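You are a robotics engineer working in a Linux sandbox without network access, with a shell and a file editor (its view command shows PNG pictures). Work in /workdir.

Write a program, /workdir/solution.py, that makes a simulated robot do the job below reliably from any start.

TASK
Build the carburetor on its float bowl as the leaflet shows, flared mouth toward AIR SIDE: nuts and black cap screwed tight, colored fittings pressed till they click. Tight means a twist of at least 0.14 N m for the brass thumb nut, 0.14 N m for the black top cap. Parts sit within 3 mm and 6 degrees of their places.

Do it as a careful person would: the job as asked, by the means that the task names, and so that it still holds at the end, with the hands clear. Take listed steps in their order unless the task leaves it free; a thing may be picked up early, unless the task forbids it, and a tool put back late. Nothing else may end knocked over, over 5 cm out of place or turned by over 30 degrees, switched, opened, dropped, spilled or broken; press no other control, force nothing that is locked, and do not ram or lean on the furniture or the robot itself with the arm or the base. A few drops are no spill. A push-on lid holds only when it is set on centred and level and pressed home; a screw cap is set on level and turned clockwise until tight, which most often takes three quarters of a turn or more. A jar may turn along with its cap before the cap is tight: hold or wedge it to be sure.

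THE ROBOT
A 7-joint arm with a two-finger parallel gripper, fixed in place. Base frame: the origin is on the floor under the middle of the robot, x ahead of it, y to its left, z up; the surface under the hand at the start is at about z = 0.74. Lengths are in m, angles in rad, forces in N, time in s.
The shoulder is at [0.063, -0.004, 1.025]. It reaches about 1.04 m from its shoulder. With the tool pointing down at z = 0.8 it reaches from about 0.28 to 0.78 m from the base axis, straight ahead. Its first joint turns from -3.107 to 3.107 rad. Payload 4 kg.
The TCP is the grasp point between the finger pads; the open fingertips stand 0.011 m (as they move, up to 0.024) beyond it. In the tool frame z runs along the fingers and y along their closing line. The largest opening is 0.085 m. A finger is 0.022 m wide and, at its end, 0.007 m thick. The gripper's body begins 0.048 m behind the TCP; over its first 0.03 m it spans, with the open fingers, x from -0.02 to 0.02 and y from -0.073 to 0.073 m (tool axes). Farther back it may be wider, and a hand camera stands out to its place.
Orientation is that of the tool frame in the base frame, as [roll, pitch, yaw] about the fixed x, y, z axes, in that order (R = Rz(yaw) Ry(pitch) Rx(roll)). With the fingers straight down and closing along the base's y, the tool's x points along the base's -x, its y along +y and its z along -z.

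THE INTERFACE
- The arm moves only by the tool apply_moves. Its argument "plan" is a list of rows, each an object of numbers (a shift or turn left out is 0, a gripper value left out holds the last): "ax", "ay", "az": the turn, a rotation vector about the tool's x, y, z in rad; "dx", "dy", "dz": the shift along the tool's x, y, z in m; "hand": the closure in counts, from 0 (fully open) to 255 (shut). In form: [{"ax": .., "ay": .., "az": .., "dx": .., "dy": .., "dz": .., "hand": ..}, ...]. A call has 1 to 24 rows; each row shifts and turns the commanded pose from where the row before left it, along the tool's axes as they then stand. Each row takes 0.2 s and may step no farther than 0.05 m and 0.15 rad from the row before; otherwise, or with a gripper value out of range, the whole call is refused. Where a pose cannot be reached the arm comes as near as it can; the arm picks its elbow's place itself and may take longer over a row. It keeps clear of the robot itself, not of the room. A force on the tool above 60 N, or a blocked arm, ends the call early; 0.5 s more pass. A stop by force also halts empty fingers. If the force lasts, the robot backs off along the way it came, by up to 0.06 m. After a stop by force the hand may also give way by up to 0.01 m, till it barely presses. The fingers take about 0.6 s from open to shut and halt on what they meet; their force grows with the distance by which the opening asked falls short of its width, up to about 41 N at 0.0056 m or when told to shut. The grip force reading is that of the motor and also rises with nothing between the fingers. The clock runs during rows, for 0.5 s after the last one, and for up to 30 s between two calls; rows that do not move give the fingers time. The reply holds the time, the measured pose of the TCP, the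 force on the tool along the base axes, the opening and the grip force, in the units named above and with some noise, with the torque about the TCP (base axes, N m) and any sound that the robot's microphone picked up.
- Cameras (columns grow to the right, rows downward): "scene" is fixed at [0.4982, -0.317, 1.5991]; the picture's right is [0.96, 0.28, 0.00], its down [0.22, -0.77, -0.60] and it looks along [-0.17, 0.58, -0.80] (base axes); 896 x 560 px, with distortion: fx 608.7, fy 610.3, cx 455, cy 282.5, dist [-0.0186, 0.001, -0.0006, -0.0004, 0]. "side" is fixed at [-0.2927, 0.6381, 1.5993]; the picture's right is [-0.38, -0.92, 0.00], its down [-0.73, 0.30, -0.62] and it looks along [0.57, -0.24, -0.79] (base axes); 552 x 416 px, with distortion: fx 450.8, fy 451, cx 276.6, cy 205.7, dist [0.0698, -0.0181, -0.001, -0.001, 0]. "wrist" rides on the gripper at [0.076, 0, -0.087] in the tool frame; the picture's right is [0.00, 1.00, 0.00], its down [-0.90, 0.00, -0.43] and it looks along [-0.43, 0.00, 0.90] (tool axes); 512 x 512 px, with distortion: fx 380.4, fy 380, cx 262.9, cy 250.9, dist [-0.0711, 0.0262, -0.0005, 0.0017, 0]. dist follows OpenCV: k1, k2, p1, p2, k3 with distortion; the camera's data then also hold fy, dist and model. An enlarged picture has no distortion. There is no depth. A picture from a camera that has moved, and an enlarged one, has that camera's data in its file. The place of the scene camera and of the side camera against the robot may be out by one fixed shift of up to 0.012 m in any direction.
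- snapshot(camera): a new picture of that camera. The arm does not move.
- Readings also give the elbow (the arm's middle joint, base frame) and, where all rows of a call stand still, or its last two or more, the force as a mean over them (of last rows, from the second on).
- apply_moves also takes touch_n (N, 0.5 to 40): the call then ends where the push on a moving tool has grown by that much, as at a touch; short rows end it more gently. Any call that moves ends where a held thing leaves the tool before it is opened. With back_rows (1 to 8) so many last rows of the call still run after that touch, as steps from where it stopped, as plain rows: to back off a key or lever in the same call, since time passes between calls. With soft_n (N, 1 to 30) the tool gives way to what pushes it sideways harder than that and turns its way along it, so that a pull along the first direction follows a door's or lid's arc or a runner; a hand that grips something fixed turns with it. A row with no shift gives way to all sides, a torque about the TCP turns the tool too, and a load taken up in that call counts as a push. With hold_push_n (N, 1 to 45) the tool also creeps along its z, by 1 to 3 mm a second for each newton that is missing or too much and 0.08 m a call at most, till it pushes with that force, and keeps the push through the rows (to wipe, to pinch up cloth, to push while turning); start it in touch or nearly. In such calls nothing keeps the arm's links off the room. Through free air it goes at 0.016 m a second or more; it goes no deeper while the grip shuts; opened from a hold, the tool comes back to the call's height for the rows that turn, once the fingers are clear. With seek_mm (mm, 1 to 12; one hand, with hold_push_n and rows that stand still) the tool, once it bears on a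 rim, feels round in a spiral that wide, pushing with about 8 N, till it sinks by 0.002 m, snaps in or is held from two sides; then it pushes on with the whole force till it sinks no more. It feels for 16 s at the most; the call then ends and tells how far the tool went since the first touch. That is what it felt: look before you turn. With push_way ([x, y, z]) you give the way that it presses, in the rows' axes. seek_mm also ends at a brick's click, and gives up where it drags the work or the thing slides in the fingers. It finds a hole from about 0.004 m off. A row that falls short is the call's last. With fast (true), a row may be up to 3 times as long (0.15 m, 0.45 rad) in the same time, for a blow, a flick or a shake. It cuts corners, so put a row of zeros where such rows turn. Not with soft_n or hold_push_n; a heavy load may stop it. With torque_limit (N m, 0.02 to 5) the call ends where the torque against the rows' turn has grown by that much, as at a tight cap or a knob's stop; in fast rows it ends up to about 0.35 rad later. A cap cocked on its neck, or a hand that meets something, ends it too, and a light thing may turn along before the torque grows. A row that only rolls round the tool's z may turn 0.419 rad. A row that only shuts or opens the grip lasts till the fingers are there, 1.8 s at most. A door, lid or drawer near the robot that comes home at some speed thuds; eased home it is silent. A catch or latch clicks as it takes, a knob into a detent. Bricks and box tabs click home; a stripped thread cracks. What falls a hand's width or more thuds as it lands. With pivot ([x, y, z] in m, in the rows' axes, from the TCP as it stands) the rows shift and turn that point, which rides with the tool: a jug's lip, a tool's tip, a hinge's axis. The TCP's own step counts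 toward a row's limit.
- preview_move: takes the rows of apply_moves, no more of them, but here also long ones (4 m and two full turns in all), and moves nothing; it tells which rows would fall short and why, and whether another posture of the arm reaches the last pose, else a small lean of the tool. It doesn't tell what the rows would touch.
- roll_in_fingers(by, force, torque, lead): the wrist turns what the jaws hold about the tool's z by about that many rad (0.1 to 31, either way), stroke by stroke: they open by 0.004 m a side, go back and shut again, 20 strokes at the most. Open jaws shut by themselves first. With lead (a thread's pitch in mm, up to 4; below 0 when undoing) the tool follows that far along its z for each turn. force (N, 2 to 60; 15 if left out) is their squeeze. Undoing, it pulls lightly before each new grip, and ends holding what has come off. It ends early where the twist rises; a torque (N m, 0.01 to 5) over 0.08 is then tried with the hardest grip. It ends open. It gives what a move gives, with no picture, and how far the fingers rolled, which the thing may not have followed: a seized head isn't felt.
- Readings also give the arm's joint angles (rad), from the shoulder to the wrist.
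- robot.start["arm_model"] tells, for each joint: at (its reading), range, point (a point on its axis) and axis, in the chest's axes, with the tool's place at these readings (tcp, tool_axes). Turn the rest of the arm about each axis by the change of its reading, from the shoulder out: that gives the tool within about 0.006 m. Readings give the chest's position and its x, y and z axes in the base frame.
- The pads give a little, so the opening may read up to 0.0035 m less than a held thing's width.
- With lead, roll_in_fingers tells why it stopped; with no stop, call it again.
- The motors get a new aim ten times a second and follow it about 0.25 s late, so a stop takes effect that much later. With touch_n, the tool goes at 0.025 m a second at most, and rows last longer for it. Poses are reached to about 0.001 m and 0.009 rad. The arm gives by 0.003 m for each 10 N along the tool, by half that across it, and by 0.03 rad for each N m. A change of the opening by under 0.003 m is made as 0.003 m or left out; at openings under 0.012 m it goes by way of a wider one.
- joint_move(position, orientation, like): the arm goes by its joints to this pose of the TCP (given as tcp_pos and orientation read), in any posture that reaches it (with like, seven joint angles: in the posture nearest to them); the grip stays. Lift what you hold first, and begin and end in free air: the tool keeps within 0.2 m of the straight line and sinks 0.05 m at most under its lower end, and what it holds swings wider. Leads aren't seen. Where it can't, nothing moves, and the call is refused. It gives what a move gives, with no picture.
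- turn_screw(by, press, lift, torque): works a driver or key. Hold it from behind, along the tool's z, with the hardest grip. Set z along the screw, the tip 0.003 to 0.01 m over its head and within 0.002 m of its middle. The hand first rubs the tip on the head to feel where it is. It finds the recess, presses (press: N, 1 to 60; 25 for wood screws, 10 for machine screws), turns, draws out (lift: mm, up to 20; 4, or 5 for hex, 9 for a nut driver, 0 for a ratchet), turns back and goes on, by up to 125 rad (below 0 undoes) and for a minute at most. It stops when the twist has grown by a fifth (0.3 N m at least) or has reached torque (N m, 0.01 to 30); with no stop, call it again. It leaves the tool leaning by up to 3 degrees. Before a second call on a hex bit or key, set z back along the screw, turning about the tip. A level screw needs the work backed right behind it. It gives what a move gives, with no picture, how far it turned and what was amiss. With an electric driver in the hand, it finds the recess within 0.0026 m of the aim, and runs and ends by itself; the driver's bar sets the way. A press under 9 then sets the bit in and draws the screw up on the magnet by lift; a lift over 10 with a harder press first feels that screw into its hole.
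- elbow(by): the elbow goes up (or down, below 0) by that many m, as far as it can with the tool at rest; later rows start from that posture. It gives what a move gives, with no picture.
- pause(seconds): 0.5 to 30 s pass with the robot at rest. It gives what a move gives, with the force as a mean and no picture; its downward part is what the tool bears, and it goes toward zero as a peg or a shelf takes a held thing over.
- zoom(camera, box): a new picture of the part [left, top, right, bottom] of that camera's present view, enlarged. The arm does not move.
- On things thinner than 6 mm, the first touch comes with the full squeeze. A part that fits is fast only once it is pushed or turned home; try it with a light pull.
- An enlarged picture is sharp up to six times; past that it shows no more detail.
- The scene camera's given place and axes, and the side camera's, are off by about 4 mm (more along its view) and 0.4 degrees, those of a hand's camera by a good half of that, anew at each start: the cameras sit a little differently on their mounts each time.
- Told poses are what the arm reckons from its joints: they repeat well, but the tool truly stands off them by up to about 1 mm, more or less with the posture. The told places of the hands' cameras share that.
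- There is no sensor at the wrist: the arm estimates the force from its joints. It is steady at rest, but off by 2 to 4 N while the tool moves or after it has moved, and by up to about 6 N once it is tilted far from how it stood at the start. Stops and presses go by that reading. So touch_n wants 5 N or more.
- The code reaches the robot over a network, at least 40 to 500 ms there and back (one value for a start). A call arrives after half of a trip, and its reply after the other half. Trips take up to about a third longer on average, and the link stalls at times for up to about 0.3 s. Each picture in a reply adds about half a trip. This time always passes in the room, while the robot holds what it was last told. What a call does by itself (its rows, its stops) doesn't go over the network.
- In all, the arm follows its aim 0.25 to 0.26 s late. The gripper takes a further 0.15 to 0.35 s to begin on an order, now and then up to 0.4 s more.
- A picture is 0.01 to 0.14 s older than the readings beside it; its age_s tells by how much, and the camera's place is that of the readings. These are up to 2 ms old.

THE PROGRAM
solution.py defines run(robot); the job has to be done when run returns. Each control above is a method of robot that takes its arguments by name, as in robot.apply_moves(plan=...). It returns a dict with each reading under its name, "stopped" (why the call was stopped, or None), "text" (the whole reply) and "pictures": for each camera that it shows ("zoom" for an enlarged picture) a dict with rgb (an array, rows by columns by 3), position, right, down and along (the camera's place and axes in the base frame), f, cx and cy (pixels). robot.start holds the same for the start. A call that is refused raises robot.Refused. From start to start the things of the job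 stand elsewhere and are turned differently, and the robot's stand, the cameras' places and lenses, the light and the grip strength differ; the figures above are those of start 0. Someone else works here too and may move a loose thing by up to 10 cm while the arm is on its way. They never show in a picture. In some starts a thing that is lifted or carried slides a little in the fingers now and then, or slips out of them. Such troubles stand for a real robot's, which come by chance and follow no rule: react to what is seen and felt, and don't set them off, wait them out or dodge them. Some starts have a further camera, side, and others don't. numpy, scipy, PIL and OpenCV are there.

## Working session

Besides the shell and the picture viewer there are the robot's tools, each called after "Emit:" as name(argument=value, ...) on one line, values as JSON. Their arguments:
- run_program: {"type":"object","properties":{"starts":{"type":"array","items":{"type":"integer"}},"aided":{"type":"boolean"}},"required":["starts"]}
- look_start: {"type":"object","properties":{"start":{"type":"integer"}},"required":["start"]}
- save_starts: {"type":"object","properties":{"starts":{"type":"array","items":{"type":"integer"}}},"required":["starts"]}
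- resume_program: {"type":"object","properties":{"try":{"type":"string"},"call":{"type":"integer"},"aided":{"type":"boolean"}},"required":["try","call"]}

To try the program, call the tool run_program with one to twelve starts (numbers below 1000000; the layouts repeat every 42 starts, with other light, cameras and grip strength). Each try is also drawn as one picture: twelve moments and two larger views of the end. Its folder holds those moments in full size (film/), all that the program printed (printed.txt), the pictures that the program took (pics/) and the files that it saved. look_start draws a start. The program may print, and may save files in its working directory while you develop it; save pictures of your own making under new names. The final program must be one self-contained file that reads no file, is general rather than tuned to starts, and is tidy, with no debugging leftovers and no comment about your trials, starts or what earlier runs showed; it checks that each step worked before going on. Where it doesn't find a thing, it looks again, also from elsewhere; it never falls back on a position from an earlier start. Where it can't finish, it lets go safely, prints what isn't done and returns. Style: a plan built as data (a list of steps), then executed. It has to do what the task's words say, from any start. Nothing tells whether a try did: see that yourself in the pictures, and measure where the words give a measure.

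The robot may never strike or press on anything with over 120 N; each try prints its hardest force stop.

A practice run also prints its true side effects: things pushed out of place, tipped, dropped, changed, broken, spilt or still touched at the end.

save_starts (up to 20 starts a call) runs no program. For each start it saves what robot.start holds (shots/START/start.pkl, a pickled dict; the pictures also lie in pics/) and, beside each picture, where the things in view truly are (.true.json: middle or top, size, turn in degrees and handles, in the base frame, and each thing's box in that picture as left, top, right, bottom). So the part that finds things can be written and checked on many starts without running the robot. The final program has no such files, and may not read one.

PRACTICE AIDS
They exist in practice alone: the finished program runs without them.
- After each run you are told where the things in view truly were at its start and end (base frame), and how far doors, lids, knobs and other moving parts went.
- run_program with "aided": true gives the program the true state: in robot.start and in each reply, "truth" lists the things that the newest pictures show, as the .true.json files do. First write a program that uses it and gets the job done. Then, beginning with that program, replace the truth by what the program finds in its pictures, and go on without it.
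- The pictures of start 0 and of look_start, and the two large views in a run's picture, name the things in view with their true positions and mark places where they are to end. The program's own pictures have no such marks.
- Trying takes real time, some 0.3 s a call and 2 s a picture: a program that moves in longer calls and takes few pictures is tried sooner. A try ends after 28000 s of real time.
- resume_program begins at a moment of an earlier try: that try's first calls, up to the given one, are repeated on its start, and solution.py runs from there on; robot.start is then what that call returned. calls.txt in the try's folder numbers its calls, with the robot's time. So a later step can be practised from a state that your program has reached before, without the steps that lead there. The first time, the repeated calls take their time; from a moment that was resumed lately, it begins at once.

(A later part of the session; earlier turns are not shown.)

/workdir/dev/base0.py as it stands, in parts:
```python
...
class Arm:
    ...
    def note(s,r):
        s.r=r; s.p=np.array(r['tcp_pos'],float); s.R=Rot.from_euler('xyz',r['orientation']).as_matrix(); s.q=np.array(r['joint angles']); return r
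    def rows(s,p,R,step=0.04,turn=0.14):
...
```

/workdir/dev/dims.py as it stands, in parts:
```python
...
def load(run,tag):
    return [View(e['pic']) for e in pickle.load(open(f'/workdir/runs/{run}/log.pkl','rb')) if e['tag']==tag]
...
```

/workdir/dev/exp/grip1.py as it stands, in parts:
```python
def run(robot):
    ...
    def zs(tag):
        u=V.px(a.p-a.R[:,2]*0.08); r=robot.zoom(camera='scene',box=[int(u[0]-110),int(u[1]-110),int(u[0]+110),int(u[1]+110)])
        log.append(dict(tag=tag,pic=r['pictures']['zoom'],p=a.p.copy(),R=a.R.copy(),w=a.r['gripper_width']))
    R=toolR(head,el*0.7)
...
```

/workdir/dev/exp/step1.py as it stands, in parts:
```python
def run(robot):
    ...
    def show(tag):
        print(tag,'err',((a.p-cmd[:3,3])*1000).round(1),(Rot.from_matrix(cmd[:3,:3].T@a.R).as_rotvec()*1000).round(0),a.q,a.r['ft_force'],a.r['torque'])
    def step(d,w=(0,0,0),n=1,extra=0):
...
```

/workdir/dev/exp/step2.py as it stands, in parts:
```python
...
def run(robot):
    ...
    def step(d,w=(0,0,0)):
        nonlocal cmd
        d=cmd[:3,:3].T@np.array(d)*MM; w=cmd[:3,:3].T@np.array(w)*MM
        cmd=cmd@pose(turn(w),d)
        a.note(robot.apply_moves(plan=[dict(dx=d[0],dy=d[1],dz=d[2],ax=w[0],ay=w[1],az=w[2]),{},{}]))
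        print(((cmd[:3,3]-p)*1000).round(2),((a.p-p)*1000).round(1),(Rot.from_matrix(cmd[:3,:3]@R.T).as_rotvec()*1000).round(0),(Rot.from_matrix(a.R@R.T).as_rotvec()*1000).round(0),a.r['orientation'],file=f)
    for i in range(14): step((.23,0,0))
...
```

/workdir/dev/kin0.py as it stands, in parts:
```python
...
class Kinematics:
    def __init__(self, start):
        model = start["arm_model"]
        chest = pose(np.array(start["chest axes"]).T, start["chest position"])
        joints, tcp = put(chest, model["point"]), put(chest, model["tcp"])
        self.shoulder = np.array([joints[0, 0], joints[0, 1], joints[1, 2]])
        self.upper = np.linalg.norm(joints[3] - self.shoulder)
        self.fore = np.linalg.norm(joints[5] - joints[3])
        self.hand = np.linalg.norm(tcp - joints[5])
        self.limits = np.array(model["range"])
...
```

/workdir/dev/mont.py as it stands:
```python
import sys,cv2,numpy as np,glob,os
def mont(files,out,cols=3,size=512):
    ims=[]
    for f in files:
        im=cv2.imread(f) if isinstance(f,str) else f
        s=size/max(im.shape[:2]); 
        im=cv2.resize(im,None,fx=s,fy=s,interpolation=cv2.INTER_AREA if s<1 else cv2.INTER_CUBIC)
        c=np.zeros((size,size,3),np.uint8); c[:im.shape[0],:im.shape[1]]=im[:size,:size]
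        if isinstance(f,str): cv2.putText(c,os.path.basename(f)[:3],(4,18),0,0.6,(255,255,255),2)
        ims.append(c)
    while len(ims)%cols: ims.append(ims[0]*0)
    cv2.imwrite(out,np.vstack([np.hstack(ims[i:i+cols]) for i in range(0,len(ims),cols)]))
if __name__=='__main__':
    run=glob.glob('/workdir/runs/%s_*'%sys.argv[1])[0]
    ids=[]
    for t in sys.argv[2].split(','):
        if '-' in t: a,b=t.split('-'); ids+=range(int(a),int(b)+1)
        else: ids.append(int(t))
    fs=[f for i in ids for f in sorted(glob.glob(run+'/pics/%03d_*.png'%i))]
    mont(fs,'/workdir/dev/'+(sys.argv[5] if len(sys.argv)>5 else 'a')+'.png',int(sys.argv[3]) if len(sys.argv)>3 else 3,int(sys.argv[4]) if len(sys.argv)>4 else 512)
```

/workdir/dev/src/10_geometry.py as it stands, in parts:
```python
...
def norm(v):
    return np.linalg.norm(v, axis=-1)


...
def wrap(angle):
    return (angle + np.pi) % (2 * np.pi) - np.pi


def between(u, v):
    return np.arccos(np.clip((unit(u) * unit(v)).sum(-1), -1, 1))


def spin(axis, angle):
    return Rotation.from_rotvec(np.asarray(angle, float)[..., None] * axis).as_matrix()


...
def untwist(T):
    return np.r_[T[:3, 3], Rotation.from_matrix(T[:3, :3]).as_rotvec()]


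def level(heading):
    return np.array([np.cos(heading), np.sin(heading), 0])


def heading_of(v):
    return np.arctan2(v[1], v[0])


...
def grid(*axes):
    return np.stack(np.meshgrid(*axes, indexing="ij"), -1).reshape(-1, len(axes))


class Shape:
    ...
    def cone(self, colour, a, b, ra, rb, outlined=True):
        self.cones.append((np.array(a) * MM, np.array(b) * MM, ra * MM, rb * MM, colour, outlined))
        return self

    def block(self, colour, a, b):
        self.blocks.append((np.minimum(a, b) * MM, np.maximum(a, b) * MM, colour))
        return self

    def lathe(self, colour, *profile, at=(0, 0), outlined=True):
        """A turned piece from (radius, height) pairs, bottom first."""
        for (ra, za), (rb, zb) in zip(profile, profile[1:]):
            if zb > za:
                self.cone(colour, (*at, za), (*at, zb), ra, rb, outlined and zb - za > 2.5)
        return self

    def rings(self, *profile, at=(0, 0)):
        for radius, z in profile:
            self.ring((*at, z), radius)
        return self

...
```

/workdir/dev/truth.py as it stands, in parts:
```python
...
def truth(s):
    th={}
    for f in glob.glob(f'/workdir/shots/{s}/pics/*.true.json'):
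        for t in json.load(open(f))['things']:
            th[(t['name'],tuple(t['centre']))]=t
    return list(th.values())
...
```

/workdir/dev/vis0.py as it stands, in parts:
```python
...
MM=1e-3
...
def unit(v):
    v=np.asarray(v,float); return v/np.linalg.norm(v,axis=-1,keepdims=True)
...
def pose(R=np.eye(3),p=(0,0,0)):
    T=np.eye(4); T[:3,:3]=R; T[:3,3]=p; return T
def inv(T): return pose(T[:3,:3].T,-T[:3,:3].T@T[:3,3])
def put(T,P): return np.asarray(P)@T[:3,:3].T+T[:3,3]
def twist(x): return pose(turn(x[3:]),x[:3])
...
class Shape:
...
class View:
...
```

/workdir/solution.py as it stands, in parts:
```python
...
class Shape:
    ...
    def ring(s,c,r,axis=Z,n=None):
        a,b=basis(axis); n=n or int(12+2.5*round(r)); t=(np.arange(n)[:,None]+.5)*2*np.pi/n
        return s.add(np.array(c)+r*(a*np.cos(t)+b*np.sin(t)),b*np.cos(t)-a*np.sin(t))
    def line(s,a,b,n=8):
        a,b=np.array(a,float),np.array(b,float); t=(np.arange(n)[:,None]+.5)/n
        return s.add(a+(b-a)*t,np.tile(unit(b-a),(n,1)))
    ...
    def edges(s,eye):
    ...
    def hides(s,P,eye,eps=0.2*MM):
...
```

View /workdir/dev/a.png

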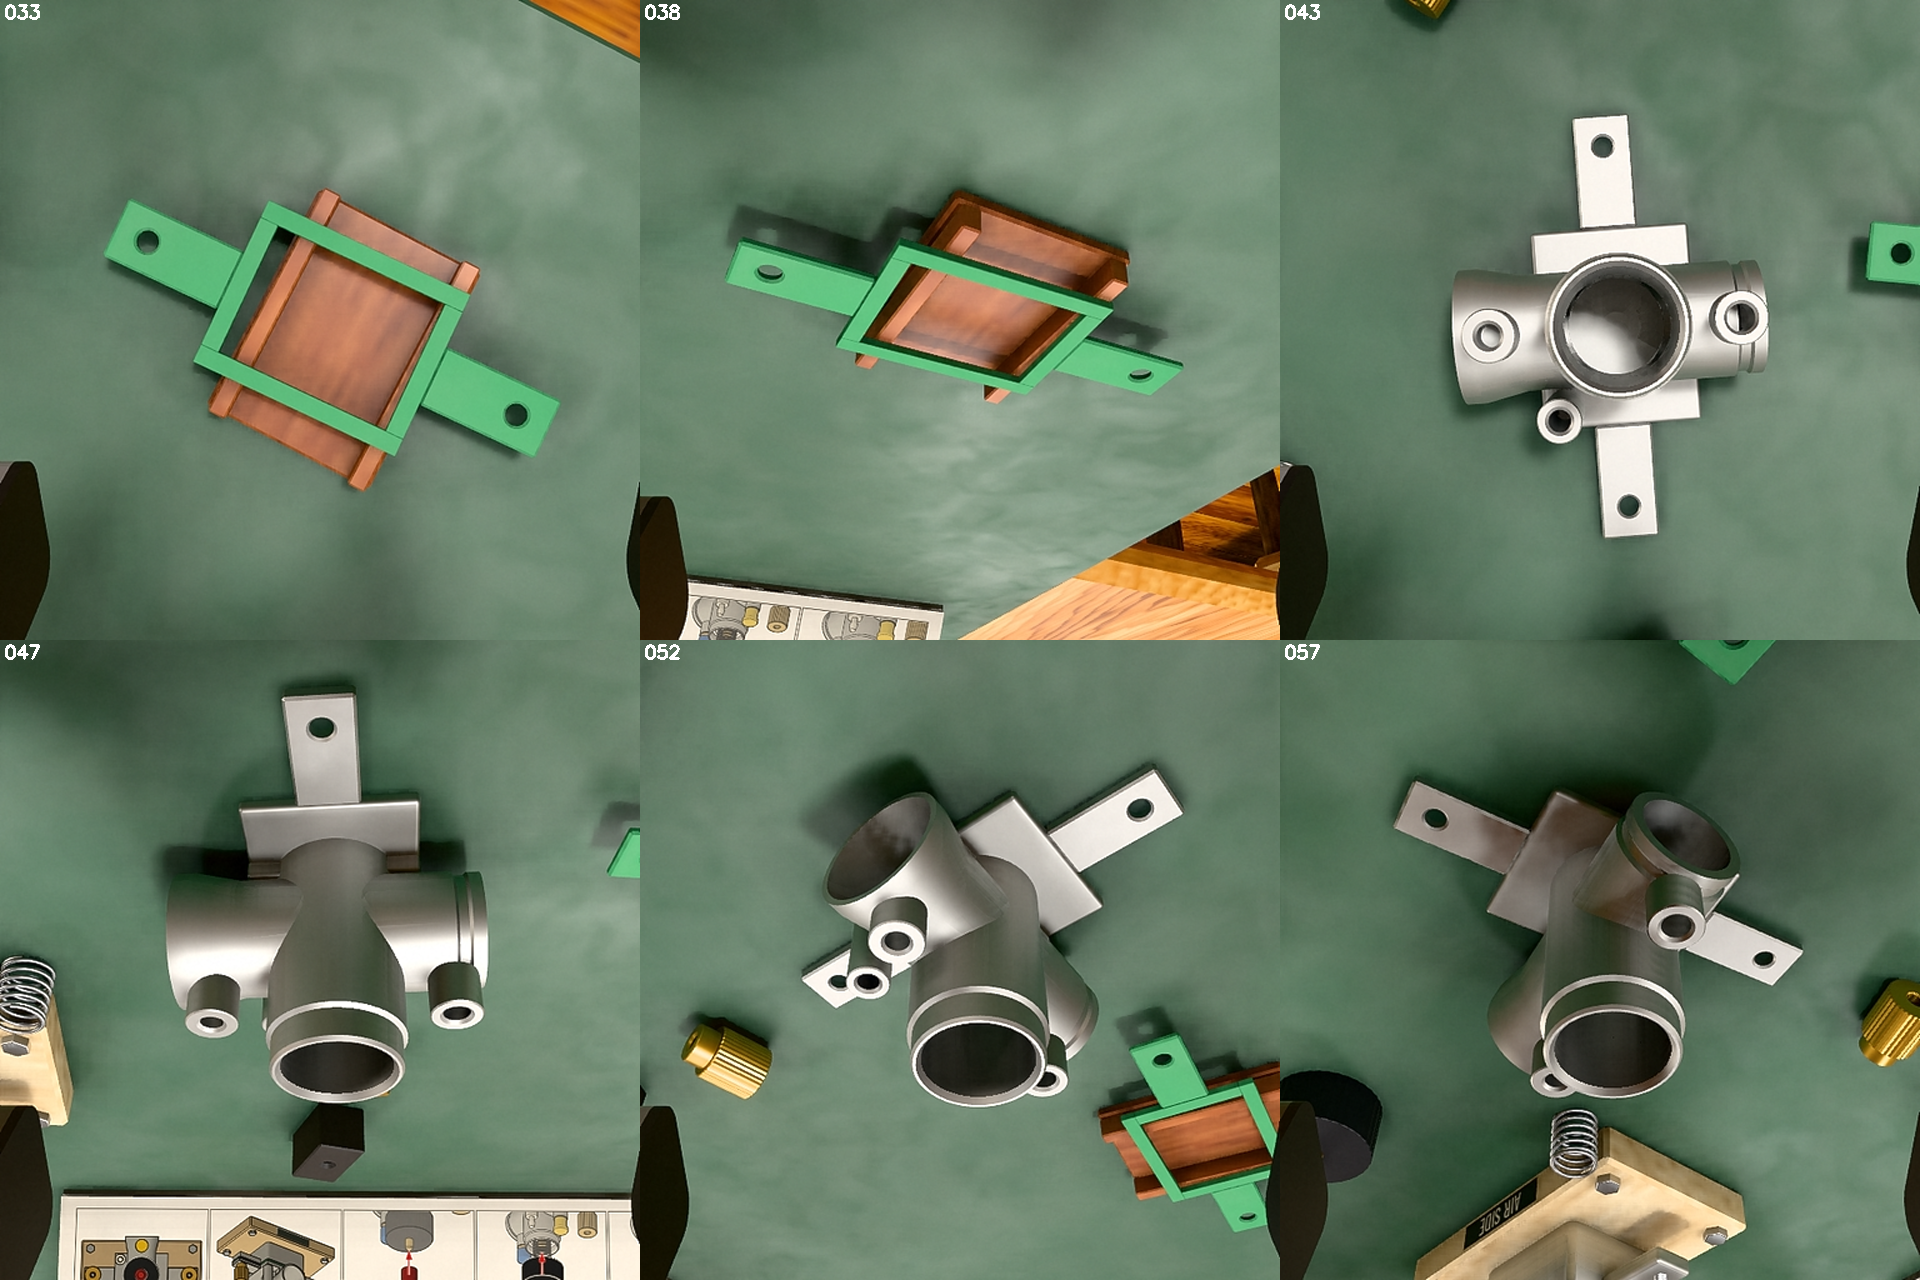

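```bash
cd /workdir; cat dev/d2.py dev/tri.py; cat runs/006_start1/pics/033_zoom.json
```

```text
from dims import *
from mont import mont
d0,cams,Ts=pickle.load(open('/workdir/dev/bowlfit.pkl','rb'))
def body(d):
    s=Shape(); g=lambda k:d[k]
    s.box((-g('px'),-g('py'),0),(g('px'),g('py'),g('pz'))); s.box((-g('ex'),-g('ey'),0),(g('ex'),g('ey'),g('pz')))
    for k in (-1,1):
        s.tag='plate'; s.line((-g('px')+1,k*g('py'),g('pz')),(g('px')-1,k*g('py'),g('pz')),12)
        for j in (-1,1):
            s.tag='plate'; s.line((k*g('px'),j*11,g('pz')),(k*g('px'),j*26,g('pz')),4)
            s.tag='ear'; s.line((k*36,j*g('ey'),g('pz')),(k*73,j*g('ey'),g('pz')),10)
        s.line((k*g('ex'),-9,g('pz')),(k*g('ex'),9,g('pz')),6)
        s.tag='hole'; s.ring((k*g('hx'),0,g('hz')),g('hr'),n=20)
    s.tag='tower'; s.rod((0,0,4),(0,0,g('tz')),g('tr'),n=10); s.tag='shoulder'; s.ring((0,0,g('tz')),g('tr'),n=50)
    s.tag='neck'; s.rod((0,0,g('tz')),(0,0,g('nz')),g('nr'),n=3); s.tag='top'; s.ring((0,0,g('nz')),g('nr'),n=50); s.tag='topin'; s.ring((0,0,g('nz')+.001),g('ni'),n=50)
    for n in 'vci':
        c=np.array([g(n+'x'),g(n+'y'),g(n+'z')])
        s.tag=n+'rod'; s.rod(c-[0,0,10 if n!='i' else 38],c,g(n+'r'),n=4); s.tag=n+'o'; s.ring(c,g(n+'r'),n=30); s.tag=n+'i'; s.ring(c,g(n+'i'),n=20)
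    bz=g('bz')
    s.tag='mouth'; s.ring((0,g('my'),bz),g('mr'),Y,n=50); s.ring((0,g('ry'),bz),g('rr'),Y,n=40)
    s.tag='flare'; s.rod((0,g('my'),bz),(0,-20,bz),g('mr'),g('fr'),n=6); s.tag='barrel'; s.rod((0,-20,bz),(0,g('ry'),bz),g('rr'),n=10)
    return s
BODY=dict(px=34,py=27.5,pz=3.8,ex=75,ey=10,hx=64,hz=4,hr=3.6,tz=68,tr=20,nz=78,nr=18.5,ni=17,vx=0,vy=-38,vz=59.5,vr=8,vi=4.5,cx=0,cy=36,cz=59,cr=8,ci=4.5,ix=27,iy=-20,iz=43,ir=7,ii=4.5,bz=33,my=-48,mr=21,fr=17,ry=48,rr=17)
if __name__=='__main__':
    sets=[dict(views=load('007_start2','body'),T=pose(turn(Z*np.radians(-169)),(0.343,0.276,0.74)),cam=cams[0]),dict(views=load('007_start24','body'),T=pose(turn(Z*np.radians(-99)),(0.439,0.044,0.74)),cam=cams[1])]
    bundle(body,BODY,sets,[],reaches=(3,2,2),pervw=False,show=False,dof=(1,1,0,0,0,1))
    d=bundle(body,BODY,sets,[k for k in BODY if k not in('hx',)],reaches=(2,2,3,3,2.5,2,2,1.5,1.2,1,.8,.7,.6,.6,.5,.5),dof=(1,1,0,0,0,1))
    mont([overlay(S['views'][i],body(d),S['T']) for S in sets for i in (0,9,11)],'/workdir/dev/a.png',3,660)
    L=[e for e in pickle.load(open(f'/workdir/runs/007_start24/log.pkl','rb')) if e['tag']=='fingers']
    mont([e['pic']['rgb'][:,:,::-1].copy() for e in L],'/workdir/dev/b.png',4,400)
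import json,numpy as np,glob
np.set_printoptions(precision=4,suppress=True)
def cam(run,i):
    f=glob.glob(f'/workdir/runs/{run}_*/pics/{i:03d}_*.json')[0]; return json.load(open(f))
def ray(c,u,v):
    d=np.array(c['along'])+np.array(c['right'])*(u-c['cx'])/c['f']+np.array(c['down'])*(v-c['cy'])/c['f']; return np.array(c['position']),d/np.linalg.norm(d)
def tri(rs):
    A=sum(np.eye(3)-np.outer(d,d) for o,d in rs); b=sum((np.eye(3)-np.outer(d,d))@o for o,d in rs)
    x=np.linalg.solve(A,b); return x,max(np.linalg.norm(np.cross(x-o,d)) for o,d in rs)
if __name__=='__main__':
    a,b=cam('006',4),cam('006',9); s=512/480
    P={}
    for n,p,q in [('boltL',(55,203),(522,184)),('boltR',(348,144),(849,147)),('studL',(47,291),(544,326)),('studR',(375,225),(854,300)),('pinL',(177,262),(660,270)),('pinR',(250,245),(734,263)),('baseL',(31,190),(490,164)),('baseR',(368,118),(879,115)),('r1',(120,205),(600,240)),('r2',(283,171),(775,222)),('r3',(307,302),(782,294)),('r4',(143,335),(642,307)),('earL',(39,265),(526,272)),('earR',(382,197),(868,240))]:
        P[n]=tri([ray(a,p[0]*s,p[1]*s),ray(b,(q[0]-480)*s,q[1]*s)])
    c=(P['studL'][0]+P['studR'][0])/2; c[2]=0.74; ex=P['studL'][0]-P['studR'][0]; ex[2]=0; ex/=np.linalg.norm(ex); ey=np.cross([0,0,1],ex); M=np.array([ex,ey,[0,0,1]])
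    print(c,np.degrees(np.arctan2(ex[1],ex[0])))
    for n,(x,e) in P.items(): print(n,(M@(x-c)*1000).round(1),round(e*1000,2))
    a,b=cam('006',43),cam('006',47); P={}
    for n,p,q in [('h1',(1282,116),(257,582)),('tower',(1293,260),(269,856)),('vent',(1191,268),(169,818)),('choke',(1392,254),(367,809)),('e1',(1258,95),(226,560)),('e2',(1303,92),(285,557)),('p1',(1226,187),(192,647)),('p2',(1349,180),(335,640))]:
        P[n]=tri([ray(a,p[0]-1024,p[1]),ray(b,q[0],q[1]-512)])
    b=cam('006',52)
    for n,p,q in [('h2',(1303,404),(671,786)),('inlet',(1247,336),(694,785)),('vent2',(1191,268),(717,752))]:
        P[n]=tri([ray(a,p[0]-1024,p[1]),ray(b,q[0]-512,q[1]-512)])
    c=(P['h1'][0]+P['h2'][0])/2; c[2]=0.74; ex=P['h2'][0]-P['h1'][0]; ex[2]=0; ex/=np.linalg.norm(ex); ey=np.cross([0,0,1],ex); M=np.array([ex,ey,[0,0,1]])
    print(c,np.degrees(np.arctan2(ex[1],ex[0])))
    for n,(x,e) in P.items(): print(n,(M@(x-c)*1000).round(1),round(e*1000,2))
{"position": [0.1436, 0.4616, 1.0241], "right": [-0.9549, 0.2969, 0.0021], "down": [0.2969, 0.9549, -0.0009], "along": [-0.0023, -0.0003, -1.0], "f": 694.2, "cx": 259.2, "cy": 254.5, "age_s": 0.029}
```

```bash
cd /workdir/dev/src && cat > 30_arm.py <<'E'


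# ----------------------------------------------------------------- the arm

WIDEST = 85 * MM


def fingertip(opening):
    """How far the fingertips stand beyond the TCP."""
    return np.interp(opening / MM, (0, 22, 45, 65, 85), (24, 24.2, 22, 17.7, 11)) * MM


def hand_shape(opening):
    """Blocks round the fingers, the gripper, its camera and the wrist."""
    half, tip = opening / 2 / MM, fingertip(opening) / MM
    hand = Shape()
    for side in (-1, 1):
        for wide, inner, outer, back, front in ((11, half, half + 7.5, tip - 38, tip),
                                                (8, half, half + 13, tip - 40, tip - 7),
                                                (14, half, half + 28, tip - 54, tip - 39),
                                                (20, 0, max(63, half + 32), -104, tip - 66),
                                                (20, half, half + 32, tip - 66, tip - 54)):
            hand.block(None, (-wide, side * inner, back), (wide, side * outer, front))
    hand.block(None, (-53, -17, -125), (98, 17, -84))
    hand.block(None, (0, -48, -165), (77, 48, -138))
    for x, y in ((47, 24), (24, 47), (40, 40)):
        hand.block(None, (-x, -y, -360), (x, y, -100))
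    return hand


def pointing(heading, lean=0.0):
    """The tool pointing down with its camera toward heading and its fingers leaning that way."""
    return spin(Z, heading) @ spin(Y, np.pi - lean) @ spin(Z, np.pi)


def straight(start, goal, step=0.045, turn=0.14):
    """Poses on the straight way from start to goal, without the start."""
    move = untwist(inv(start) @ goal)
    count = 1 + int(max(norm(move[:3]) / step, norm(move[3:]) / turn))
    return [start @ twist(move * (k + 1) / count) for k in range(count)]


class Arm:
    """The robot, with the pose that it was last told (aim) and the pose that it reads (tool)."""

    def __init__(self, robot):
        self.robot = robot
        model = robot.start["arm_model"]
        chest = pose(np.array(robot.start["chest axes"]).T, robot.start["chest position"])
        joints, tcp = put(chest, model["point"]), put(chest, model["tcp"])
        self.shoulder = np.r_[joints[0, :2], joints[1, 2]]
        self.links = norm(np.diff([self.shoulder, joints[3], joints[5], tcp], axis=0))
        self.limits = np.array(model["range"])
        self.read(robot.start)
        self.aim, self.opening = self.tool, WIDEST

    def read(self, reply):
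        self.reply = reply
        self.tool = pose(Rotation.from_euler("xyz", reply["orientation"]).as_matrix(), reply["tcp_pos"])
        self.joints, self.width = np.array(reply["joint angles"]), reply["gripper_width"]
        self.force, self.torque = np.array(reply["ft_force"]), np.array(reply["torque"])
        return reply["stopped"]

    def outward(self, point):
        return heading_of(point - self.shoulder)

    def forward(self, q):
        upper = spin(Z, q[0]) @ spin(Y, q[1])
        fore = upper @ spin(Z, -q[2]) @ spin(Y, q[3])
        tool = fore @ spin(Z, -q[4]) @ spin(Y, q[5]) @ spin(Z, np.pi - q[6])
        return pose(tool, self.shoulder + self.links @ [upper[:, 2], fore[:, 2], tool[:, 2]])

    def solve(self, poses):
        """Joint angles with the elbow up for each pose, and how awkward they are (inf: out of reach)."""
        poses = np.reshape(poses, (-1, 4, 4))
        upper, fore, hand = self.links
        wrist = poses[:, :3, 3] - hand * poses[:, :3, 2] - self.shoulder
        span, out = norm(wrist), unit(wrist)
        q1 = np.arctan2(out[:, 1], out[:, 0])
        q2 = np.arccos(out[:, 2]) - np.arccos(np.clip((upper ** 2 + span ** 2 - fore ** 2) / (2 * upper * span), -1, 1))
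        q4 = np.arccos(np.clip((span ** 2 - upper ** 2 - fore ** 2) / (2 * upper * fore), -1, 1))
        rest = (spin(Z, q1) @ spin(Y, q2 + q4)).transpose(0, 2, 1) @ poses[:, :3, :3]
        q5 = -np.arctan2(rest[:, 1, 2], rest[:, 0, 2])
        q6 = np.arccos(np.clip(rest[:, 2, 2], -1, 1))
        q7 = wrap(np.pi - np.arctan2(rest[:, 2, 1], -rest[:, 2, 0]))
        q = np.stack([q1, q2, 0 * q1, q4, q5, q6, q7], 1)
        room = np.minimum(q - self.limits[:, 0], self.limits[:, 1] - q)
        cost = 2 * (np.maximum(0.7 - room, 0) ** 2).sum(1) + 0.1 * q5 ** 2 + 0.02 * q7 ** 2
        cost[(room.min(1) < 0.1) | (q4 < 0.25) | (q6 < 0.25) | (abs(q5) > 1.7) | (norm(wrist[:, :2]) < 0.17)] = np.inf
        return q, cost

    def reaches(self, poses):
        return np.isfinite(self.solve(poses)[1])

    def follow(self, path, **options):
        """Go through the poses; tells why the arm stopped, if it did."""
        for first in range(0, len(path), 24):
            part = path[first:first + 24]
            rows = [dict(zip(("dx", "dy", "dz", "ax", "ay", "az"), map(float, untwist(inv(a) @ b))))
                    for a, b in zip([self.aim] + part, part)]
            stopped = self.read(self.robot.apply_moves(plan=rows, **options))
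            self.aim = part[-1]
            if stopped:
                self.aim = self.tool
                return stopped
        return None

    def slide(self, goal, step=0.02, **options):
        return self.follow(straight(self.aim, goal, step), **options)

    def jump(self, goal):
        """Go by the joints; tells whether the arm got there."""
        try:
            angles = Rotation.from_matrix(goal[:3, :3]).as_euler("xyz")
            stopped = self.read(self.robot.joint_move(position=goal[:3, 3].tolist(), orientation=angles.tolist(),
                                                      like=self.solve(goal)[0][0].tolist()))
        except self.robot.Refused:
            return False
        self.aim = self.tool if stopped else goal
        return not stopped

    def jaws(self, opening):
        self.opening = float(np.clip(opening, 0, WIDEST))
        self.read(self.robot.apply_moves(plan=[{"hand": round(255 * (1 - self.opening / WIDEST))}]))
E
cd /workdir; python3 - <<'E'
import sys,pickle; sys.path.insert(0,'dev')
from vis0 import *
np.set_printoptions(precision=4,suppress=True,linewidth=200)
for s in range(0,30,3):
    st=pickle.load(open(f'shots/{s}/start.pkl','rb')); T=pose(Rotation.from_euler('xyz',st['orientation']).as_matrix(),st['tcp_pos']); p=st['pictures']['wrist']; v=View(p); M=inv(T)@v.T
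    print(s,M[:3,3],M[:3,2],p['f'],p['cx'],p['cy'],st['joint angles'],st['tcp_pos'],list(st['pictures']))
print(st.keys(), p.keys())
E
```

```text
0 [ 0.076   0.0001 -0.0861] [-0.4309  0.      0.9024] 380.4 262.9 250.9 [0.681, 0.215, -0.122, 1.484, 0.026, 1.445, 2.339] [0.3443, 0.281, 1.0875] ['scene', 'wrist', 'side']
3 [ 0.0758 -0.0004 -0.086 ] [-0.4312  0.0007  0.9022] 380.4 262.9 250.9 [-0.613, 0.463, -1.068, 1.484, 0.407, 1.435, 2.676] [0.4807, 0.0335, 1.054] ['scene', 'wrist', 'side']
6 [ 0.0761 -0.0003 -0.0865] [-0.4286 -0.0009  0.9035] 380.4 262.9 250.9 [-0.431, 0.431, -1.087, 1.587, 0.389, 1.361, 2.442] [0.4426, 0.1241, 1.0367] ['scene', 'wrist', 'side']
9 [ 0.0756  0.0007 -0.0861] [-0.4296  0.0006  0.903 ] 380.4 262.9 250.9 [-0.768, 0.648, -1.578, 1.452, 0.653, 1.669, 2.403] [0.4587, 0.0327, 1.0894] ['scene', 'wrist', 'side']
12 [ 0.0752 -0.0004 -0.0863] [-0.4308  0.0003  0.9025] 380.4 262.9 250.9 [2.271, -0.775, 1.459, 1.595, 0.773, 1.63, 2.342] [0.4712, 0.0131, 1.0439] ['scene', 'wrist', 'side']
15 [ 0.076   0.0003 -0.0862] [-0.4291 -0.0001  0.9033] 380.4 262.9 250.9 [2.149, -0.75, 1.375, 1.52, 0.747, 1.74, 2.454] [0.459, -0.0305, 1.0851] ['scene', 'wrist', 'side']
18 [ 0.0764 -0.0008 -0.0861] [-0.4304  0.0007  0.9026] 380.4 262.9 250.9 [-0.079, 0.504, -0.7, 1.141, 0.316, 1.599, 2.594] [0.5234, 0.1474, 1.0968] ['scene', 'wrist', 'side']
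21 [ 0.0758  0.0002 -0.0863] [-0.4303 -0.0006  0.9027] 380.4 262.9 250.9 [-0.745, 0.248, 0.04, 1.618, -0.01, 1.276, -2.354] [0.3496, -0.2824, 1.0319] ['scene', 'wrist', 'side']
24 [ 0.0757 -0.0006 -0.0861] [-0.4313  0.0012  0.9022] 380.4 262.9 250.9 [-1.016, 0.066, -0.002, 1.587, 0.002, 1.491, -2.126] [0.241, -0.2893, 1.1096] ['scene', 'wrist', 'side']
27 [ 0.0754 -0.0005 -0.086 ] [-0.4297 -0.001   0.903 ] 380.4 262.9 250.9 [0.077, 0.26, -0.529, 1.384, 0.131, 1.532, 2.545] [0.4212, 0.1832, 1.1113] ['scene', 'wrist', 'side']
dict_keys(['stopped', 'text', 'time', 'tcp_pos', 'orientation', 'ft_force', 'torque', 'gripper_width', 'grasp_force', 'joint angles', 'elbow', 'chest position', 'chest axes', 'pictures', 'arm_model']) dict_keys(['position', 'right', 'down', 'along', 'f', 'cx', 'cy', 'fy', 'dist', 'model', 'age_s', 'rgb'])
```

```bash
cd /workdir/dev/src && cat > 20_shapes.py <<'E'


# ---------------------------------------------------------------- the parts

STUDS, PINS = (-64, 64), (-16, 16)
INLET_BOSS, CHOKE_BOSS, VENT_BOSS = (28, -20, 44), (0, 36, 60), (0, -38, 60)
RACK_HOLES, RACK_TOP = (-90, -30, 30, 90), 30


def bowl_shape():
    s = Shape().block("wood", (-80, -45, 0), (80, 45, 18)).frame(80, 45, 18)
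    s.line((-30, -45.1, 3.4), (30, -45.1, 3.4)).line((-30, -45.1, 3.4), (-30, -45.1, 18)).line((30, -45.1, 3.4), (30, -45.1, 18))
    for k, stud, pin in zip((-1, 1), STUDS, PINS):
        s.block("steel", (-34, k * 25.6, 18), (34, k * 27.4, 51.5)).block("steel", (k * 32.6, -27, 18), (k * 34.6, 27, 51.5))
        s.block("steel", (k * 34, -9.1, 45), (k * 72.5, 9.1, 51.2))
        s.line((k * 35, -9.1, 51.2), (k * 72.5, -9.1, 51.2), (k * 72.5, 9.1, 51.2), (k * 35, 9.1, 51.2))
        s.line((-30, k * 27.4, 51.5), (30, k * 27.4, 51.5)).line((-30, k * 25.6, 51.5), (30, k * 25.6, 51.5))
        s.line((k * 32.6, -23, 51.5), (k * 32.6, 23, 51.5))
        s.lathe("steel", (2.95, 52), (2.95, 72.5), (2, 74), at=(stud, 0)).ring((stud, 0, 74), 2)
        s.lathe("steel", (1.5, 24), (1.5, 50), at=(pin, 0))
        for side in (-1, 1):
            s.line(*[np.array((k * 68, side * 34, 24)) + 5.6 * level((30 + 60 * n) * DEG) for n in range(7)])
    return s.block("steel", (-33, -26, 18), (33, 26, 23))


def rack_shape():
    s = Shape().block("teak", (-120, -15, 0), (120, 15, RACK_TOP)).frame(119.5, 14.5, RACK_TOP)
    for x in RACK_HOLES:
        s.ring((x, 0, RACK_TOP), 4.5)
    return s


def float_shape():
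    s = Shape().block("black", (-12, -21, 0), (12, 21, 24)).frame(12, 21, 24).frame(12, 21, 0).rings((4, 0), (4, 24))
    for x, y in product((-12, 12), (-21, 21)):
        s.line((x, y, 0), (x, y, 24))
    return s


def gasket_shape():
    s = Shape()
    for k, stud in zip((-1, 1), STUDS):
        s.block("mint", (-35, k * 22, 0), (35, k * 28, 3)).block("mint", (k * 29, -28, 0), (k * 35, 28, 3))
        s.block("mint", (k * 34, -10, 0), (k * 75, 10, 3))
        for z in (0, 3):
            s.line(*[(k * x, k * y, z) for x, y in ((35, 28), (35, 10), (75, 10), (75, -10), (35, -10), (35, -28), (-35, -28))])
            s.ring((stud, 0, z), 3.7)
    return s.frame(29, 22, 0).frame(29, 22, 3)


def body_shape():
    s = Shape().block("steel", (-34.5, -27.4, 0), (34.5, 27.4, 4.8)).block("steel", (-74.5, -9.4, 0), (74.5, 9.4, 3.9))
    for k, stud in zip((-1, 1), STUDS):
        s.line(*[(k * x, k * y, 4.8) for x, y in ((34.5, 10), (34.5, 27.4), (-34.5, 27.4), (-34.5, 10))])
        s.line(*[(k * x, y, 3.9) for x, y in ((35, 9.4), (74.5, 9.4), (74.5, -9.4), (35, -9.4))]).ring((stud, 0, 3.9), 3.66)
    s.lathe("steel", (20.5, 4), (20.5, 68), (18.85, 68), (18.85, 78)).rings((20.5, 68), (18.85, 78), (17.86, 78))
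    for (x, y, z), radius, foot in ((INLET_BOSS, 6.75, 5), (CHOKE_BOSS, 7.65, 46), (VENT_BOSS, 7.65, 47)):
        s.lathe("steel", (radius, foot), (radius, z), at=(x, y)).rings((radius, z), (4.6, z), at=(x, y))
    s.cone("steel", (0, -50, 28), (0, -26, 28), 22, 18.5).cone("steel", (0, -26, 28), (0, 46, 28), 18.5, 18.5)
    return s.ring((0, -50, 28), 22, Y).ring((0, 46, 28), 18.5, Y)


def nut_shape():
    s = Shape().lathe("brass", (7.7, 0), (7.7, 9), (11, 9), (11, 30))
    return s.rings((7.7, 0), (11, 9), (11, 30))


def inlet_shape():
    s = Shape().lathe("steel", (4, 0), (4, 9), (7, 9), (7, 23), (3, 23), (3, 30), (4, 30), (2.8, 36))
    return s.rings((4, 0), (7, 9), (7, 22.5), (4, 30), (2.8, 36))


def choke_shape():
    s = Shape().lathe("brass", (3, 0), (4, 1), (4, 9), (6.5, 9), (6.5, 13)).lathe("blue", (8, 13), (8, 24.5), (6.5, 26))
    return s.rings((3, 0), (6.5, 9), (8, 13), (6.8, 26))


def vent_shape():
    s = Shape().lathe("yellow", (4, 0), (4, 9), (7.5, 9), (7.5, 21), (8.5, 21), (8.5, 25))
    return s.rings((4, 0), (7.5, 9), (8.5, 21), (8.5, 24.7))


def slide_shape():
    return Shape().lathe("mirror", (16, 0), (16, 57)).lathe("dusk", (16, 57), (16, 58)).rings((16, 0), (16, 58), (13, 58))


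def needle_shape():
    return Shape().lathe("brass", (1.3, 0), (1.3, 54), (5, 54), (5, 66)).rings((5, 54), (5, 65.5))


def spring_shape():
    return Shape().lathe("wire", (10.5, 0), (10.5, 24)).rings((10.5, 1), (10.5, 23), (8.7, 23))


def cap_shape():
    s = Shape().lathe("black", (24, 0), (24, 24)).lathe("brass", (4.2, 24), (4.2, 35), (3.2, 36))
    return s.rings((24, 0), (24, 24), (3.2, 36))


def boot_shape():
    return Shape().lathe("red", (8, 0), (8, 16), (4, 27)).rings((8, 0), (4, 27))
E
cat > 40_view.py <<'E'


# ----------------------------------------------------------------- pictures

class View:
    """A picture without distortion, with its camera's pose and what the hand hides in it."""

    def __init__(self, picture):
        self.rgb, self.focal, self.centre = picture["rgb"], picture["f"], np.array([picture["cx"], picture["cy"]])
        if picture.get("dist") is not None:
            lens = np.array([[self.focal, 0, picture["cx"]], [0, picture["fy"], picture["cy"]], [0, 0, 1]])
            plain = lens.copy()
            plain[1, 1] = self.focal
            self.rgb = cv2.undistort(self.rgb, lens, np.array(picture["dist"], float), None, plain)
        axes = Rotation.from_matrix(np.array([picture["right"], picture["down"], picture["along"]]).T)
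        self.told = self.pose = pose(axes.as_matrix(), picture["position"])
        self.size = np.array(self.rgb.shape[1::-1])
        self.blind = np.zeros(self.rgb.shape[:2], np.uint8)

    @cached_property
    def smooth(self):
        return cv2.GaussianBlur(self.rgb.astype(np.float32), (0, 0), 0.7)

    def depth(self, points):
        return (points - self.pose[:3, 3]) @ self.pose[:3, 2]

    def pixels(self, points):
        seen = put(inv(self.pose), points)
        return self.focal * seen[..., :2] / np.maximum(seen[..., 2:], 0.005) + self.centre

    def ground(self, pixels, z):
        """Where the rays of these pixels meet the level z."""
        pixels = np.asarray(pixels, float)
        rays = np.concatenate([(pixels - self.centre) / self.focal, np.ones_like(pixels[..., :1])], -1) @ self.pose[:3, :3].T
        return self.pose[:3, 3] + rays * (z - self.pose[2, 3]) / np.minimum(rays[..., 2:], -1e-3)

    def sample(self, layer, pixels, outside=0):
        spot = np.round(pixels).astype(int)
        inside = ((spot >= 2) & (spot < self.size - 2)).all(-1)
        spot = np.clip(spot, 0, self.size - 1)
        return np.where(inside, layer[spot[..., 1], spot[..., 0]], outside)

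    def paint(self, layer, corners, value=1, origin=(0, 0)):
        outline = cv2.convexHull(np.round((self.pixels(corners) - origin) * 8).astype(np.int32))
        cv2.fillConvexPoly(layer, outline, value, shift=3)

    def cover(self, layer, shape, T):
        for corners, _ in shape.solids:
            corners = put(T, corners)
            if self.depth(corners).min() > 0.005:
                self.paint(layer, corners)
        return layer

    def edges_near(self, spots, ways, reach):
        """For each model edge: its normal in the picture, the way to the best edge there, and that edge's weight."""
        at = self.pixels(spots)
        along = unit(self.pixels(spots + 1e-4 * ways) - at)
        normal = along[:, ::-1] * (1, -1)
        reach = max(reach * self.focal / np.median(self.depth(spots)), 2.5)
        gap = max(0.5, reach / 16)
        count = int(reach / gap) + 3
        steps = np.arange(-count, count + 1) * gap
        profile = 0
        for side in (-1.5, 0, 1.5):
            where = ((at + side * along)[:, None] + steps[:, None] * normal[:, None]).astype(np.float32)
            profile = profile + cv2.remap(self.smooth, where, None, cv2.INTER_CUBIC, borderMode=cv2.BORDER_REPLICATE) / 3
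        slope = norm(profile[:, 2:] - profile[:, :-2]) / (2 * gap)
        before, peak, after = slope[:, :-2], slope[:, 1:-1], slope[:, 2:]
        merit = ((peak >= before) & (peak > after)) * np.minimum(peak, 25) ** 0.7 * np.exp(-1.4 * (steps[2:-2] / reach) ** 2)
        best = np.arange(len(spots)), merit.argmax(1)
        between_steps = 0.5 * (before - after)[best] / ((before - 2 * peak + after)[best] - 1e-9)
        way = steps[2:-2][best[1]] + gap * np.clip(between_steps, -1, 1)
        return normal, way, (merit[best] > 0) * np.clip((peak[best] - 1.5) / 6, 0, 1)


def fit(shape, T, views, slack, axes=np.eye(3), screens=(), reaches=(3, 2, 1.5, 1, 0.7, 0.5, 0.5), mount=None):
    """Move a shape till its edges lie on those in the views.

    slack tells how far it may be off along and about the axes (mm, degrees), and screens are
    (shape, pose) pairs that may hide it. A mount (the camera's error as a twist) is improved too.
    Returns the pose and the share of the edges that were met.
    """
    frame = pose(axes, put(T, shape.middle))
    local, move, met = inv(frame) @ T, np.zeros(6), []
    firm = 1 / np.r_[np.maximum(slack, 1e-3) * np.repeat((MM, DEG), 3), np.repeat((3 * MM, 0.3 * DEG), 3)] ** 2
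    for reach in np.array(reaches) * MM:
        A, b, met = np.diag(firm), -firm * np.r_[move, np.zeros(6) if mount is None else mount], []
        for view in views:
            eye = view.pose[:3, 3]
            spots, ways = shape.edges(put(inv(T), eye))
            spots, ways = put(T, spots), ways @ T[:3, :3].T
            shown = view.sample(view.blind, view.pixels(spots), 1) == 0
            for screen, where in screens:
                shown &= ~screen.hides(put(inv(where), spots), put(inv(where), eye))
            if shown.sum() < 8:
                continue
            spots = spots[shown]
            normal, way, weight = view.edges_near(spots, ways[shown], reach)
            seen = put(inv(view.pose), spots)
            pixel = seen[:, 2] / view.focal
            miss, blur = way * pixel, max(0.3 * MM, 0.8 * np.median(pixel))
            pull = np.c_[normal, -(normal * seen[:, :2]).sum(1) / seen[:, 2]]
            push = pull @ view.pose[:3, :3].T @ axes
            J = np.c_[push, np.cross(put(inv(frame), spots), push), -pull, -np.cross(seen, pull)]
            J[:, 6:] *= mount is not None
            met += list(weight * (abs(miss) < 1.5 * blur))
            weight = weight / (1 + (miss / max(0.3 * reach, 0.6 * blur)) ** 2) * min(1, 40 / len(spots)) / blur ** 2
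            A += J.T @ (J * weight[:, None])
            b += J.T @ (weight * miss)
        step = np.linalg.solve(A, b)
        move += step[:6]
        T = frame @ twist(move) @ local
        if mount is not None:
            mount += step[6:]
            for view in views:
                view.pose = view.told @ twist(mount)
    return T, np.mean(met) if met else 0.0


class Camera:
    """The camera on the hand."""

    def __init__(self, arm):
        self.arm, self.error = arm, np.zeros(6)
        self.first = View(arm.robot.start["pictures"]["wrist"])
        self.told = inv(arm.tool) @ self.first.told

    @property
    def mount(self):
        return self.told @ twist(self.error)

    def gaze(self, point, heading, lean, distance):
        """The tool's pose from which the camera looks at a point."""
        axes = pointing(heading, lean)
        return pose(axes, point - axes @ put(self.mount, distance * Z))

    def look(self, points=None, margin=8 * MM):
        """A picture of the whole view, or an enlarged one round the points."""
        if points is None:
            view = View(self.arm.robot.snapshot(camera="wrist")["pictures"]["wrist"])
        else:
            self.first.pose = self.arm.tool @ self.mount
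            at, size = self.first.pixels(points), self.first.size
            side = np.ptp(at, axis=0).max() + 2 * margin * self.first.focal / self.first.depth(points).mean()
            side = int(np.clip(side, size.min() / 6, size.min()))
            left, top = (int(n) for n in np.clip((at.min(0) + at.max(0) - side) / 2, 0, size - side))
            view = View(self.arm.robot.zoom(camera="wrist", box=[left, top, left + side, top + side])["pictures"]["zoom"])
        view.pose = view.told @ twist(self.error)
        view.tool = view.told @ inv(self.told)
        view.cover(view.blind, hand_shape(self.arm.width), view.tool)
        return view
E
cat > ../exp/data1.py <<'E'

import pickle
NAMES={'float':'float','gasket':'gasket','body':'body','slide':'slide','needle':'needle','spring':'spring','nut':'nut','top cap':'cap','boot':'boot','choke':'choke','vent':'vent','inlet':'inlet'}
def kind_of(t):
    return next((v for k,v in NAMES.items() if k in t['name'] and not (k=='slide' and 'spring' in t['name'])),None)
class Tap:
    def __init__(s,robot): s.r=robot; s.log=[]; s.start=robot.start; s.Refused=robot.Refused; s.truth={}; s.tag=''; s.see(robot.start)
    def see(s,r):
        for t in r.get('truth') or []:
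            if kind_of(t): s.truth[(t['name'],tuple(np.round(t['centre'],2)))]=t
    def __getattr__(s,n):
        def call(**kw):
            r=getattr(s.r,n)(**kw); s.see(r); s.log.append((s.tag,n,kw,{k:v for k,v in r.items() if k!='truth'})); return r
        return call
def run(robot):
    tap=Tap(robot); arm=Arm(tap); cam=Camera(arm); f=open('out.txt','w')
    def go(T):
        q,c=arm.solve(T)
        if not np.isfinite(c[0]): print('unreachable',tap.tag,file=f); return False
        n=1+int(max(norm(T[:3,3]-arm.aim[:3,3])/.035,between(T[:3,2],arm.aim[:3,2])/.1,between(T[:3,0],arm.aim[:3,0])/.1))
        q0=arm.solve(arm.aim)[0][0]
        path=[arm.forward(q0+(q[0]-q0)*(k+1)/n) for k in range(n)]
        P=[];a=arm.aim
        for p in path: P+=straight(a,p); a=p
        st=arm.follow(P)
        print(tap.tag,st,'dq',np.round(arm.joints-q[0],2),'err',np.round(untwist(inv(T)@arm.tool)*1000,1),file=f)
        return True
    v=View(robot.start['pictures']['scene']); im=v.rgb.astype(float)+8
    g=grid(np.arange(-1,1,.01),np.arange(-1,1,.01),[0.74]); g=g[norm(g[:,:2])<0.9]
    green=(im[...,1]>1.05*im[...,0])&(im[...,1]>im[...,2]); g=g[v.sample(green,v.pixels(g),False)]; az=heading_of(g.mean(0))
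    T=cam.gaze(level(az)*.55+.74*Z,az,.445,.5); print('jump',arm.jump(T),arm.joints,file=f)
    tap.tag='survey'
    for d,r,lean in [(0,.55,.445),(-25,.55,.445),(-50,.55,.445),(-40,.8,.75),(-15,.8,.75),(15,.8,.75),(40,.8,.75),(50,.55,.445),(25,.55,.445)]:
        h=az+d*DEG
        if go(cam.gaze(level(h)*r+.74*Z,h,lean,.5 if r<.6 else .55)): cam.look()
    tap.tag='fixed'
    for c in ('scene','side'):
        if c in robot.start['pictures']: tap.snapshot(camera=c)
    G={kind_of(t):t for t in tap.truth.values()}
    n=np.array(G['needle']['centre'][:2]); u=unit(np.array(G['inlet']['centre'][:2])-n); y=np.round(heading_of(u)/(45*DEG))*45*DEG
    B=pose(spin(Z,y),np.r_[n,.74]-.167*level(y))
    stands=put(B,grid(np.arange(-.55,.5,.02),np.arange(.11,.3,.02),np.arange(0,.28,.02)))
    def clear(T):
        P=put(inv(T),stands)
        return min(norm(np.maximum(np.maximum(lo-P,P-hi),0)).min() for lo,hi,_ in hand_shape(.085).blocks)>.005
    def views(c,dist,pts,wish):
        o=arm.outward(c)
        for dh,lean in wish:
            for k in (0,1,2,3):
                T=cam.gaze(c,o+dh,lean+.2*k,dist+.03*k)
                if arm.reaches(T)[0] and clear(T) and T[2,3]>.85: break
            else: continue
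            if norm(T[:3,3]-arm.aim[:3,3])>.1:
                a=arm.aim.copy(); a[2,3]=1.03; a[:2,3]*=min(1,.55/norm(a[:2,3])); go(a)
                a=T.copy(); a[2,3]=1.03; a[:2,3]*=min(1,.55/norm(a[:2,3])); go(a)
            go(T); cam.look(pts)
    tap.tag='bowl'
    views(put(B,(0,0,.04)),.25,put(B,bowl_shape().corners),[(0,.445),(1.4,.1),(2.6,0),(-2.6,0),(-1.4,.1),(0,.7)])
    done=[]
    for t in sorted(tap.truth.values(),key=lambda t:heading_of(t['centre'])):
        c=np.array(t['centre']); 
        if any(norm(c-d)<.015 for d in done): continue
        done.append(c); tap.tag=(kind_of(t),t)
        r=max(t['size'])/2+.004
        views(c,.21 if r<.05 else .26,c+r*np.r_[np.eye(3),-np.eye(3)],[(-2,0),(0,.3),(2,0)])
    pickle.dump(dict(start={k:v for k,v in robot.start.items()},log=tap.log,truth=list(tap.truth.values()),B=B),open('log.pkl','wb'))
E
sed -i "s/print(tap.tag,st/print(str(tap.tag)[:10],st/; s/print('unreachable',tap.tag/print('unreachable',str(tap.tag)[:10]/" ../exp/data1.py
cd /workdir; cat dev/src/[1-4]*.py dev/exp/data1.py > solution.py; python3 -c "import solution"
```

```text
(no output)
```

Emit:
run_program(starts=[2,29], aided=true)

```text
start 2: the program ran to its end; ended at 350 s after 130 calls; force stops 0; side effects: none; picture: runs/011_start2/film.png
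truly, at the start (base frame, m): black float middle [0.255, 0.58, 0.752], turned -64.0 degrees; black float middle [-0.049, 0.537, 0.752], turned 90.0 degrees; green bowl gasket middle [0.034, 0.576, 0.755], turned -40.0 degrees; carburetor body middle [0.343, 0.276, 0.779], turned -169.0 degrees; throttle slide middle [0.637, 0.314, 0.769], turned -27.0 degrees; brass jet needle middle [0.517, 0.333, 0.778], turned -45.0 degrees; slide spring middle [0.765, 0.163, 0.752], turned -107.0 degrees; brass thumb nut middle [0.316, 0.434, 0.751], turned 79.0 degrees; brass thumb nut middle [0.329, 0.566, 0.751], turned -121.0 degrees; black top cap middle [0.499, 0.127, 0.758], turned -31.0 degrees; red cable boot middle [0.479, 0.576, 0.748], turned -150.0 degrees; blue choke plunger middle [0.484, 0.247, 0.748], turned -11.0 degrees; yellow vent cap middle [0.601, 0.247, 0.773], turned -45.0 degrees; white fuel inlet middle [0.643, 0.205, 0.779], turned -45.0 degrees
truly, at the end (base frame, m): black float middle [0.255, 0.58, 0.752], turned -64.0 degrees; black float middle [-0.049, 0.537, 0.752], turned 90.0 degrees; green bowl gasket middle [0.034, 0.576, 0.755], turned -40.0 degrees; carburetor body middle [0.343, 0.276, 0.779], turned -169.0 degrees; throttle slide middle [0.637, 0.314, 0.769], turned -27.0 degrees; brass jet needle middle [0.517, 0.333, 0.778], turned -45.0 degrees; slide spring middle [0.765, 0.163, 0.752], turned -107.0 degrees; brass thumb nut middle [0.316, 0.434, 0.751], turned 79.0 degrees; brass thumb nut middle [0.329, 0.566, 0.751], turned -121.0 degrees; black top cap middle [0.499, 0.127, 0.758], turned -31.0 degrees; red cable boot middle [0.479, 0.576, 0.748], turned -150.0 degrees; blue choke plunger middle [0.484, 0.247, 0.748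], turned -11.0 degrees; yellow vent cap middle [0.601, 0.247, 0.773], turned -45.0 degrees; white fuel inlet middle [0.643, 0.205, 0.779], turned -45.0 degrees

start 29: the program ran to its end; ended at 380 s after 148 calls; force stops 0; side effects: none; picture: runs/011_start29/film.png
truly, at the start (base frame, m): black float middle [0.504, 0.509, 0.752], turned -70.0 degrees; black float middle [0.687, 0.514, 0.752], turned -130.0 degrees; green bowl gasket middle [0.48, 0.38, 0.755], turned -90.0 degrees; carburetor body middle [0.486, 0.16, 0.779], turned -168.0 degrees; throttle slide middle [0.439, -0.355, 0.769], turned 57.0 degrees; brass jet needle middle [0.651, -0.13, 0.778], turned -90.0 degrees; slide spring middle [0.528, 0.028, 0.752], turned 95.0 degrees; brass thumb nut middle [0.721, 0.183, 0.751], turned -149.0 degrees; brass thumb nut middle [0.642, 0.339, 0.751], turned 98.0 degrees; black top cap middle [0.469, -0.188, 0.758], turned -24.0 degrees; red cable boot middle [0.602, -0.093, 0.748], turned 28.0 degrees; blue choke plunger middle [0.548, -0.266, 0.748], turned -130.0 degrees; yellow vent cap middle [0.65, -0.25, 0.773], turned -90.0 degrees; white fuel inlet middle [0.65, -0.31, 0.779], turned -90.0 degrees
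truly, at the end (base frame, m): black float middle [0.504, 0.509, 0.752], turned -70.0 degrees; black float middle [0.687, 0.514, 0.752], turned -130.0 degrees; green bowl gasket middle [0.48, 0.38, 0.755], turned -90.0 degrees; carburetor body middle [0.486, 0.16, 0.779], turned -168.0 degrees; throttle slide middle [0.439, -0.355, 0.769], turned 57.0 degrees; brass jet needle middle [0.651, -0.13, 0.778], turned -90.0 degrees; slide spring middle [0.528, 0.028, 0.752], turned 95.0 degrees; brass thumb nut middle [0.721, 0.183, 0.751], turned -149.0 degrees; brass thumb nut middle [0.642, 0.339, 0.751], turned 98.0 degrees; black top cap middle [0.469, -0.188, 0.758], turned -24.0 degrees; red cable boot middle [0.602, -0.093, 0.748], turned 28.0 degrees; blue choke plunger middle [0.548, -0.266, 0.748], turned -130.0 degrees; yellow vent cap middle [0.65, -0.25, 0.773], turned -90.0 degrees; white fuel inlet middle [0.65, -0.31, 0.779], turned -90.0 degrees
```

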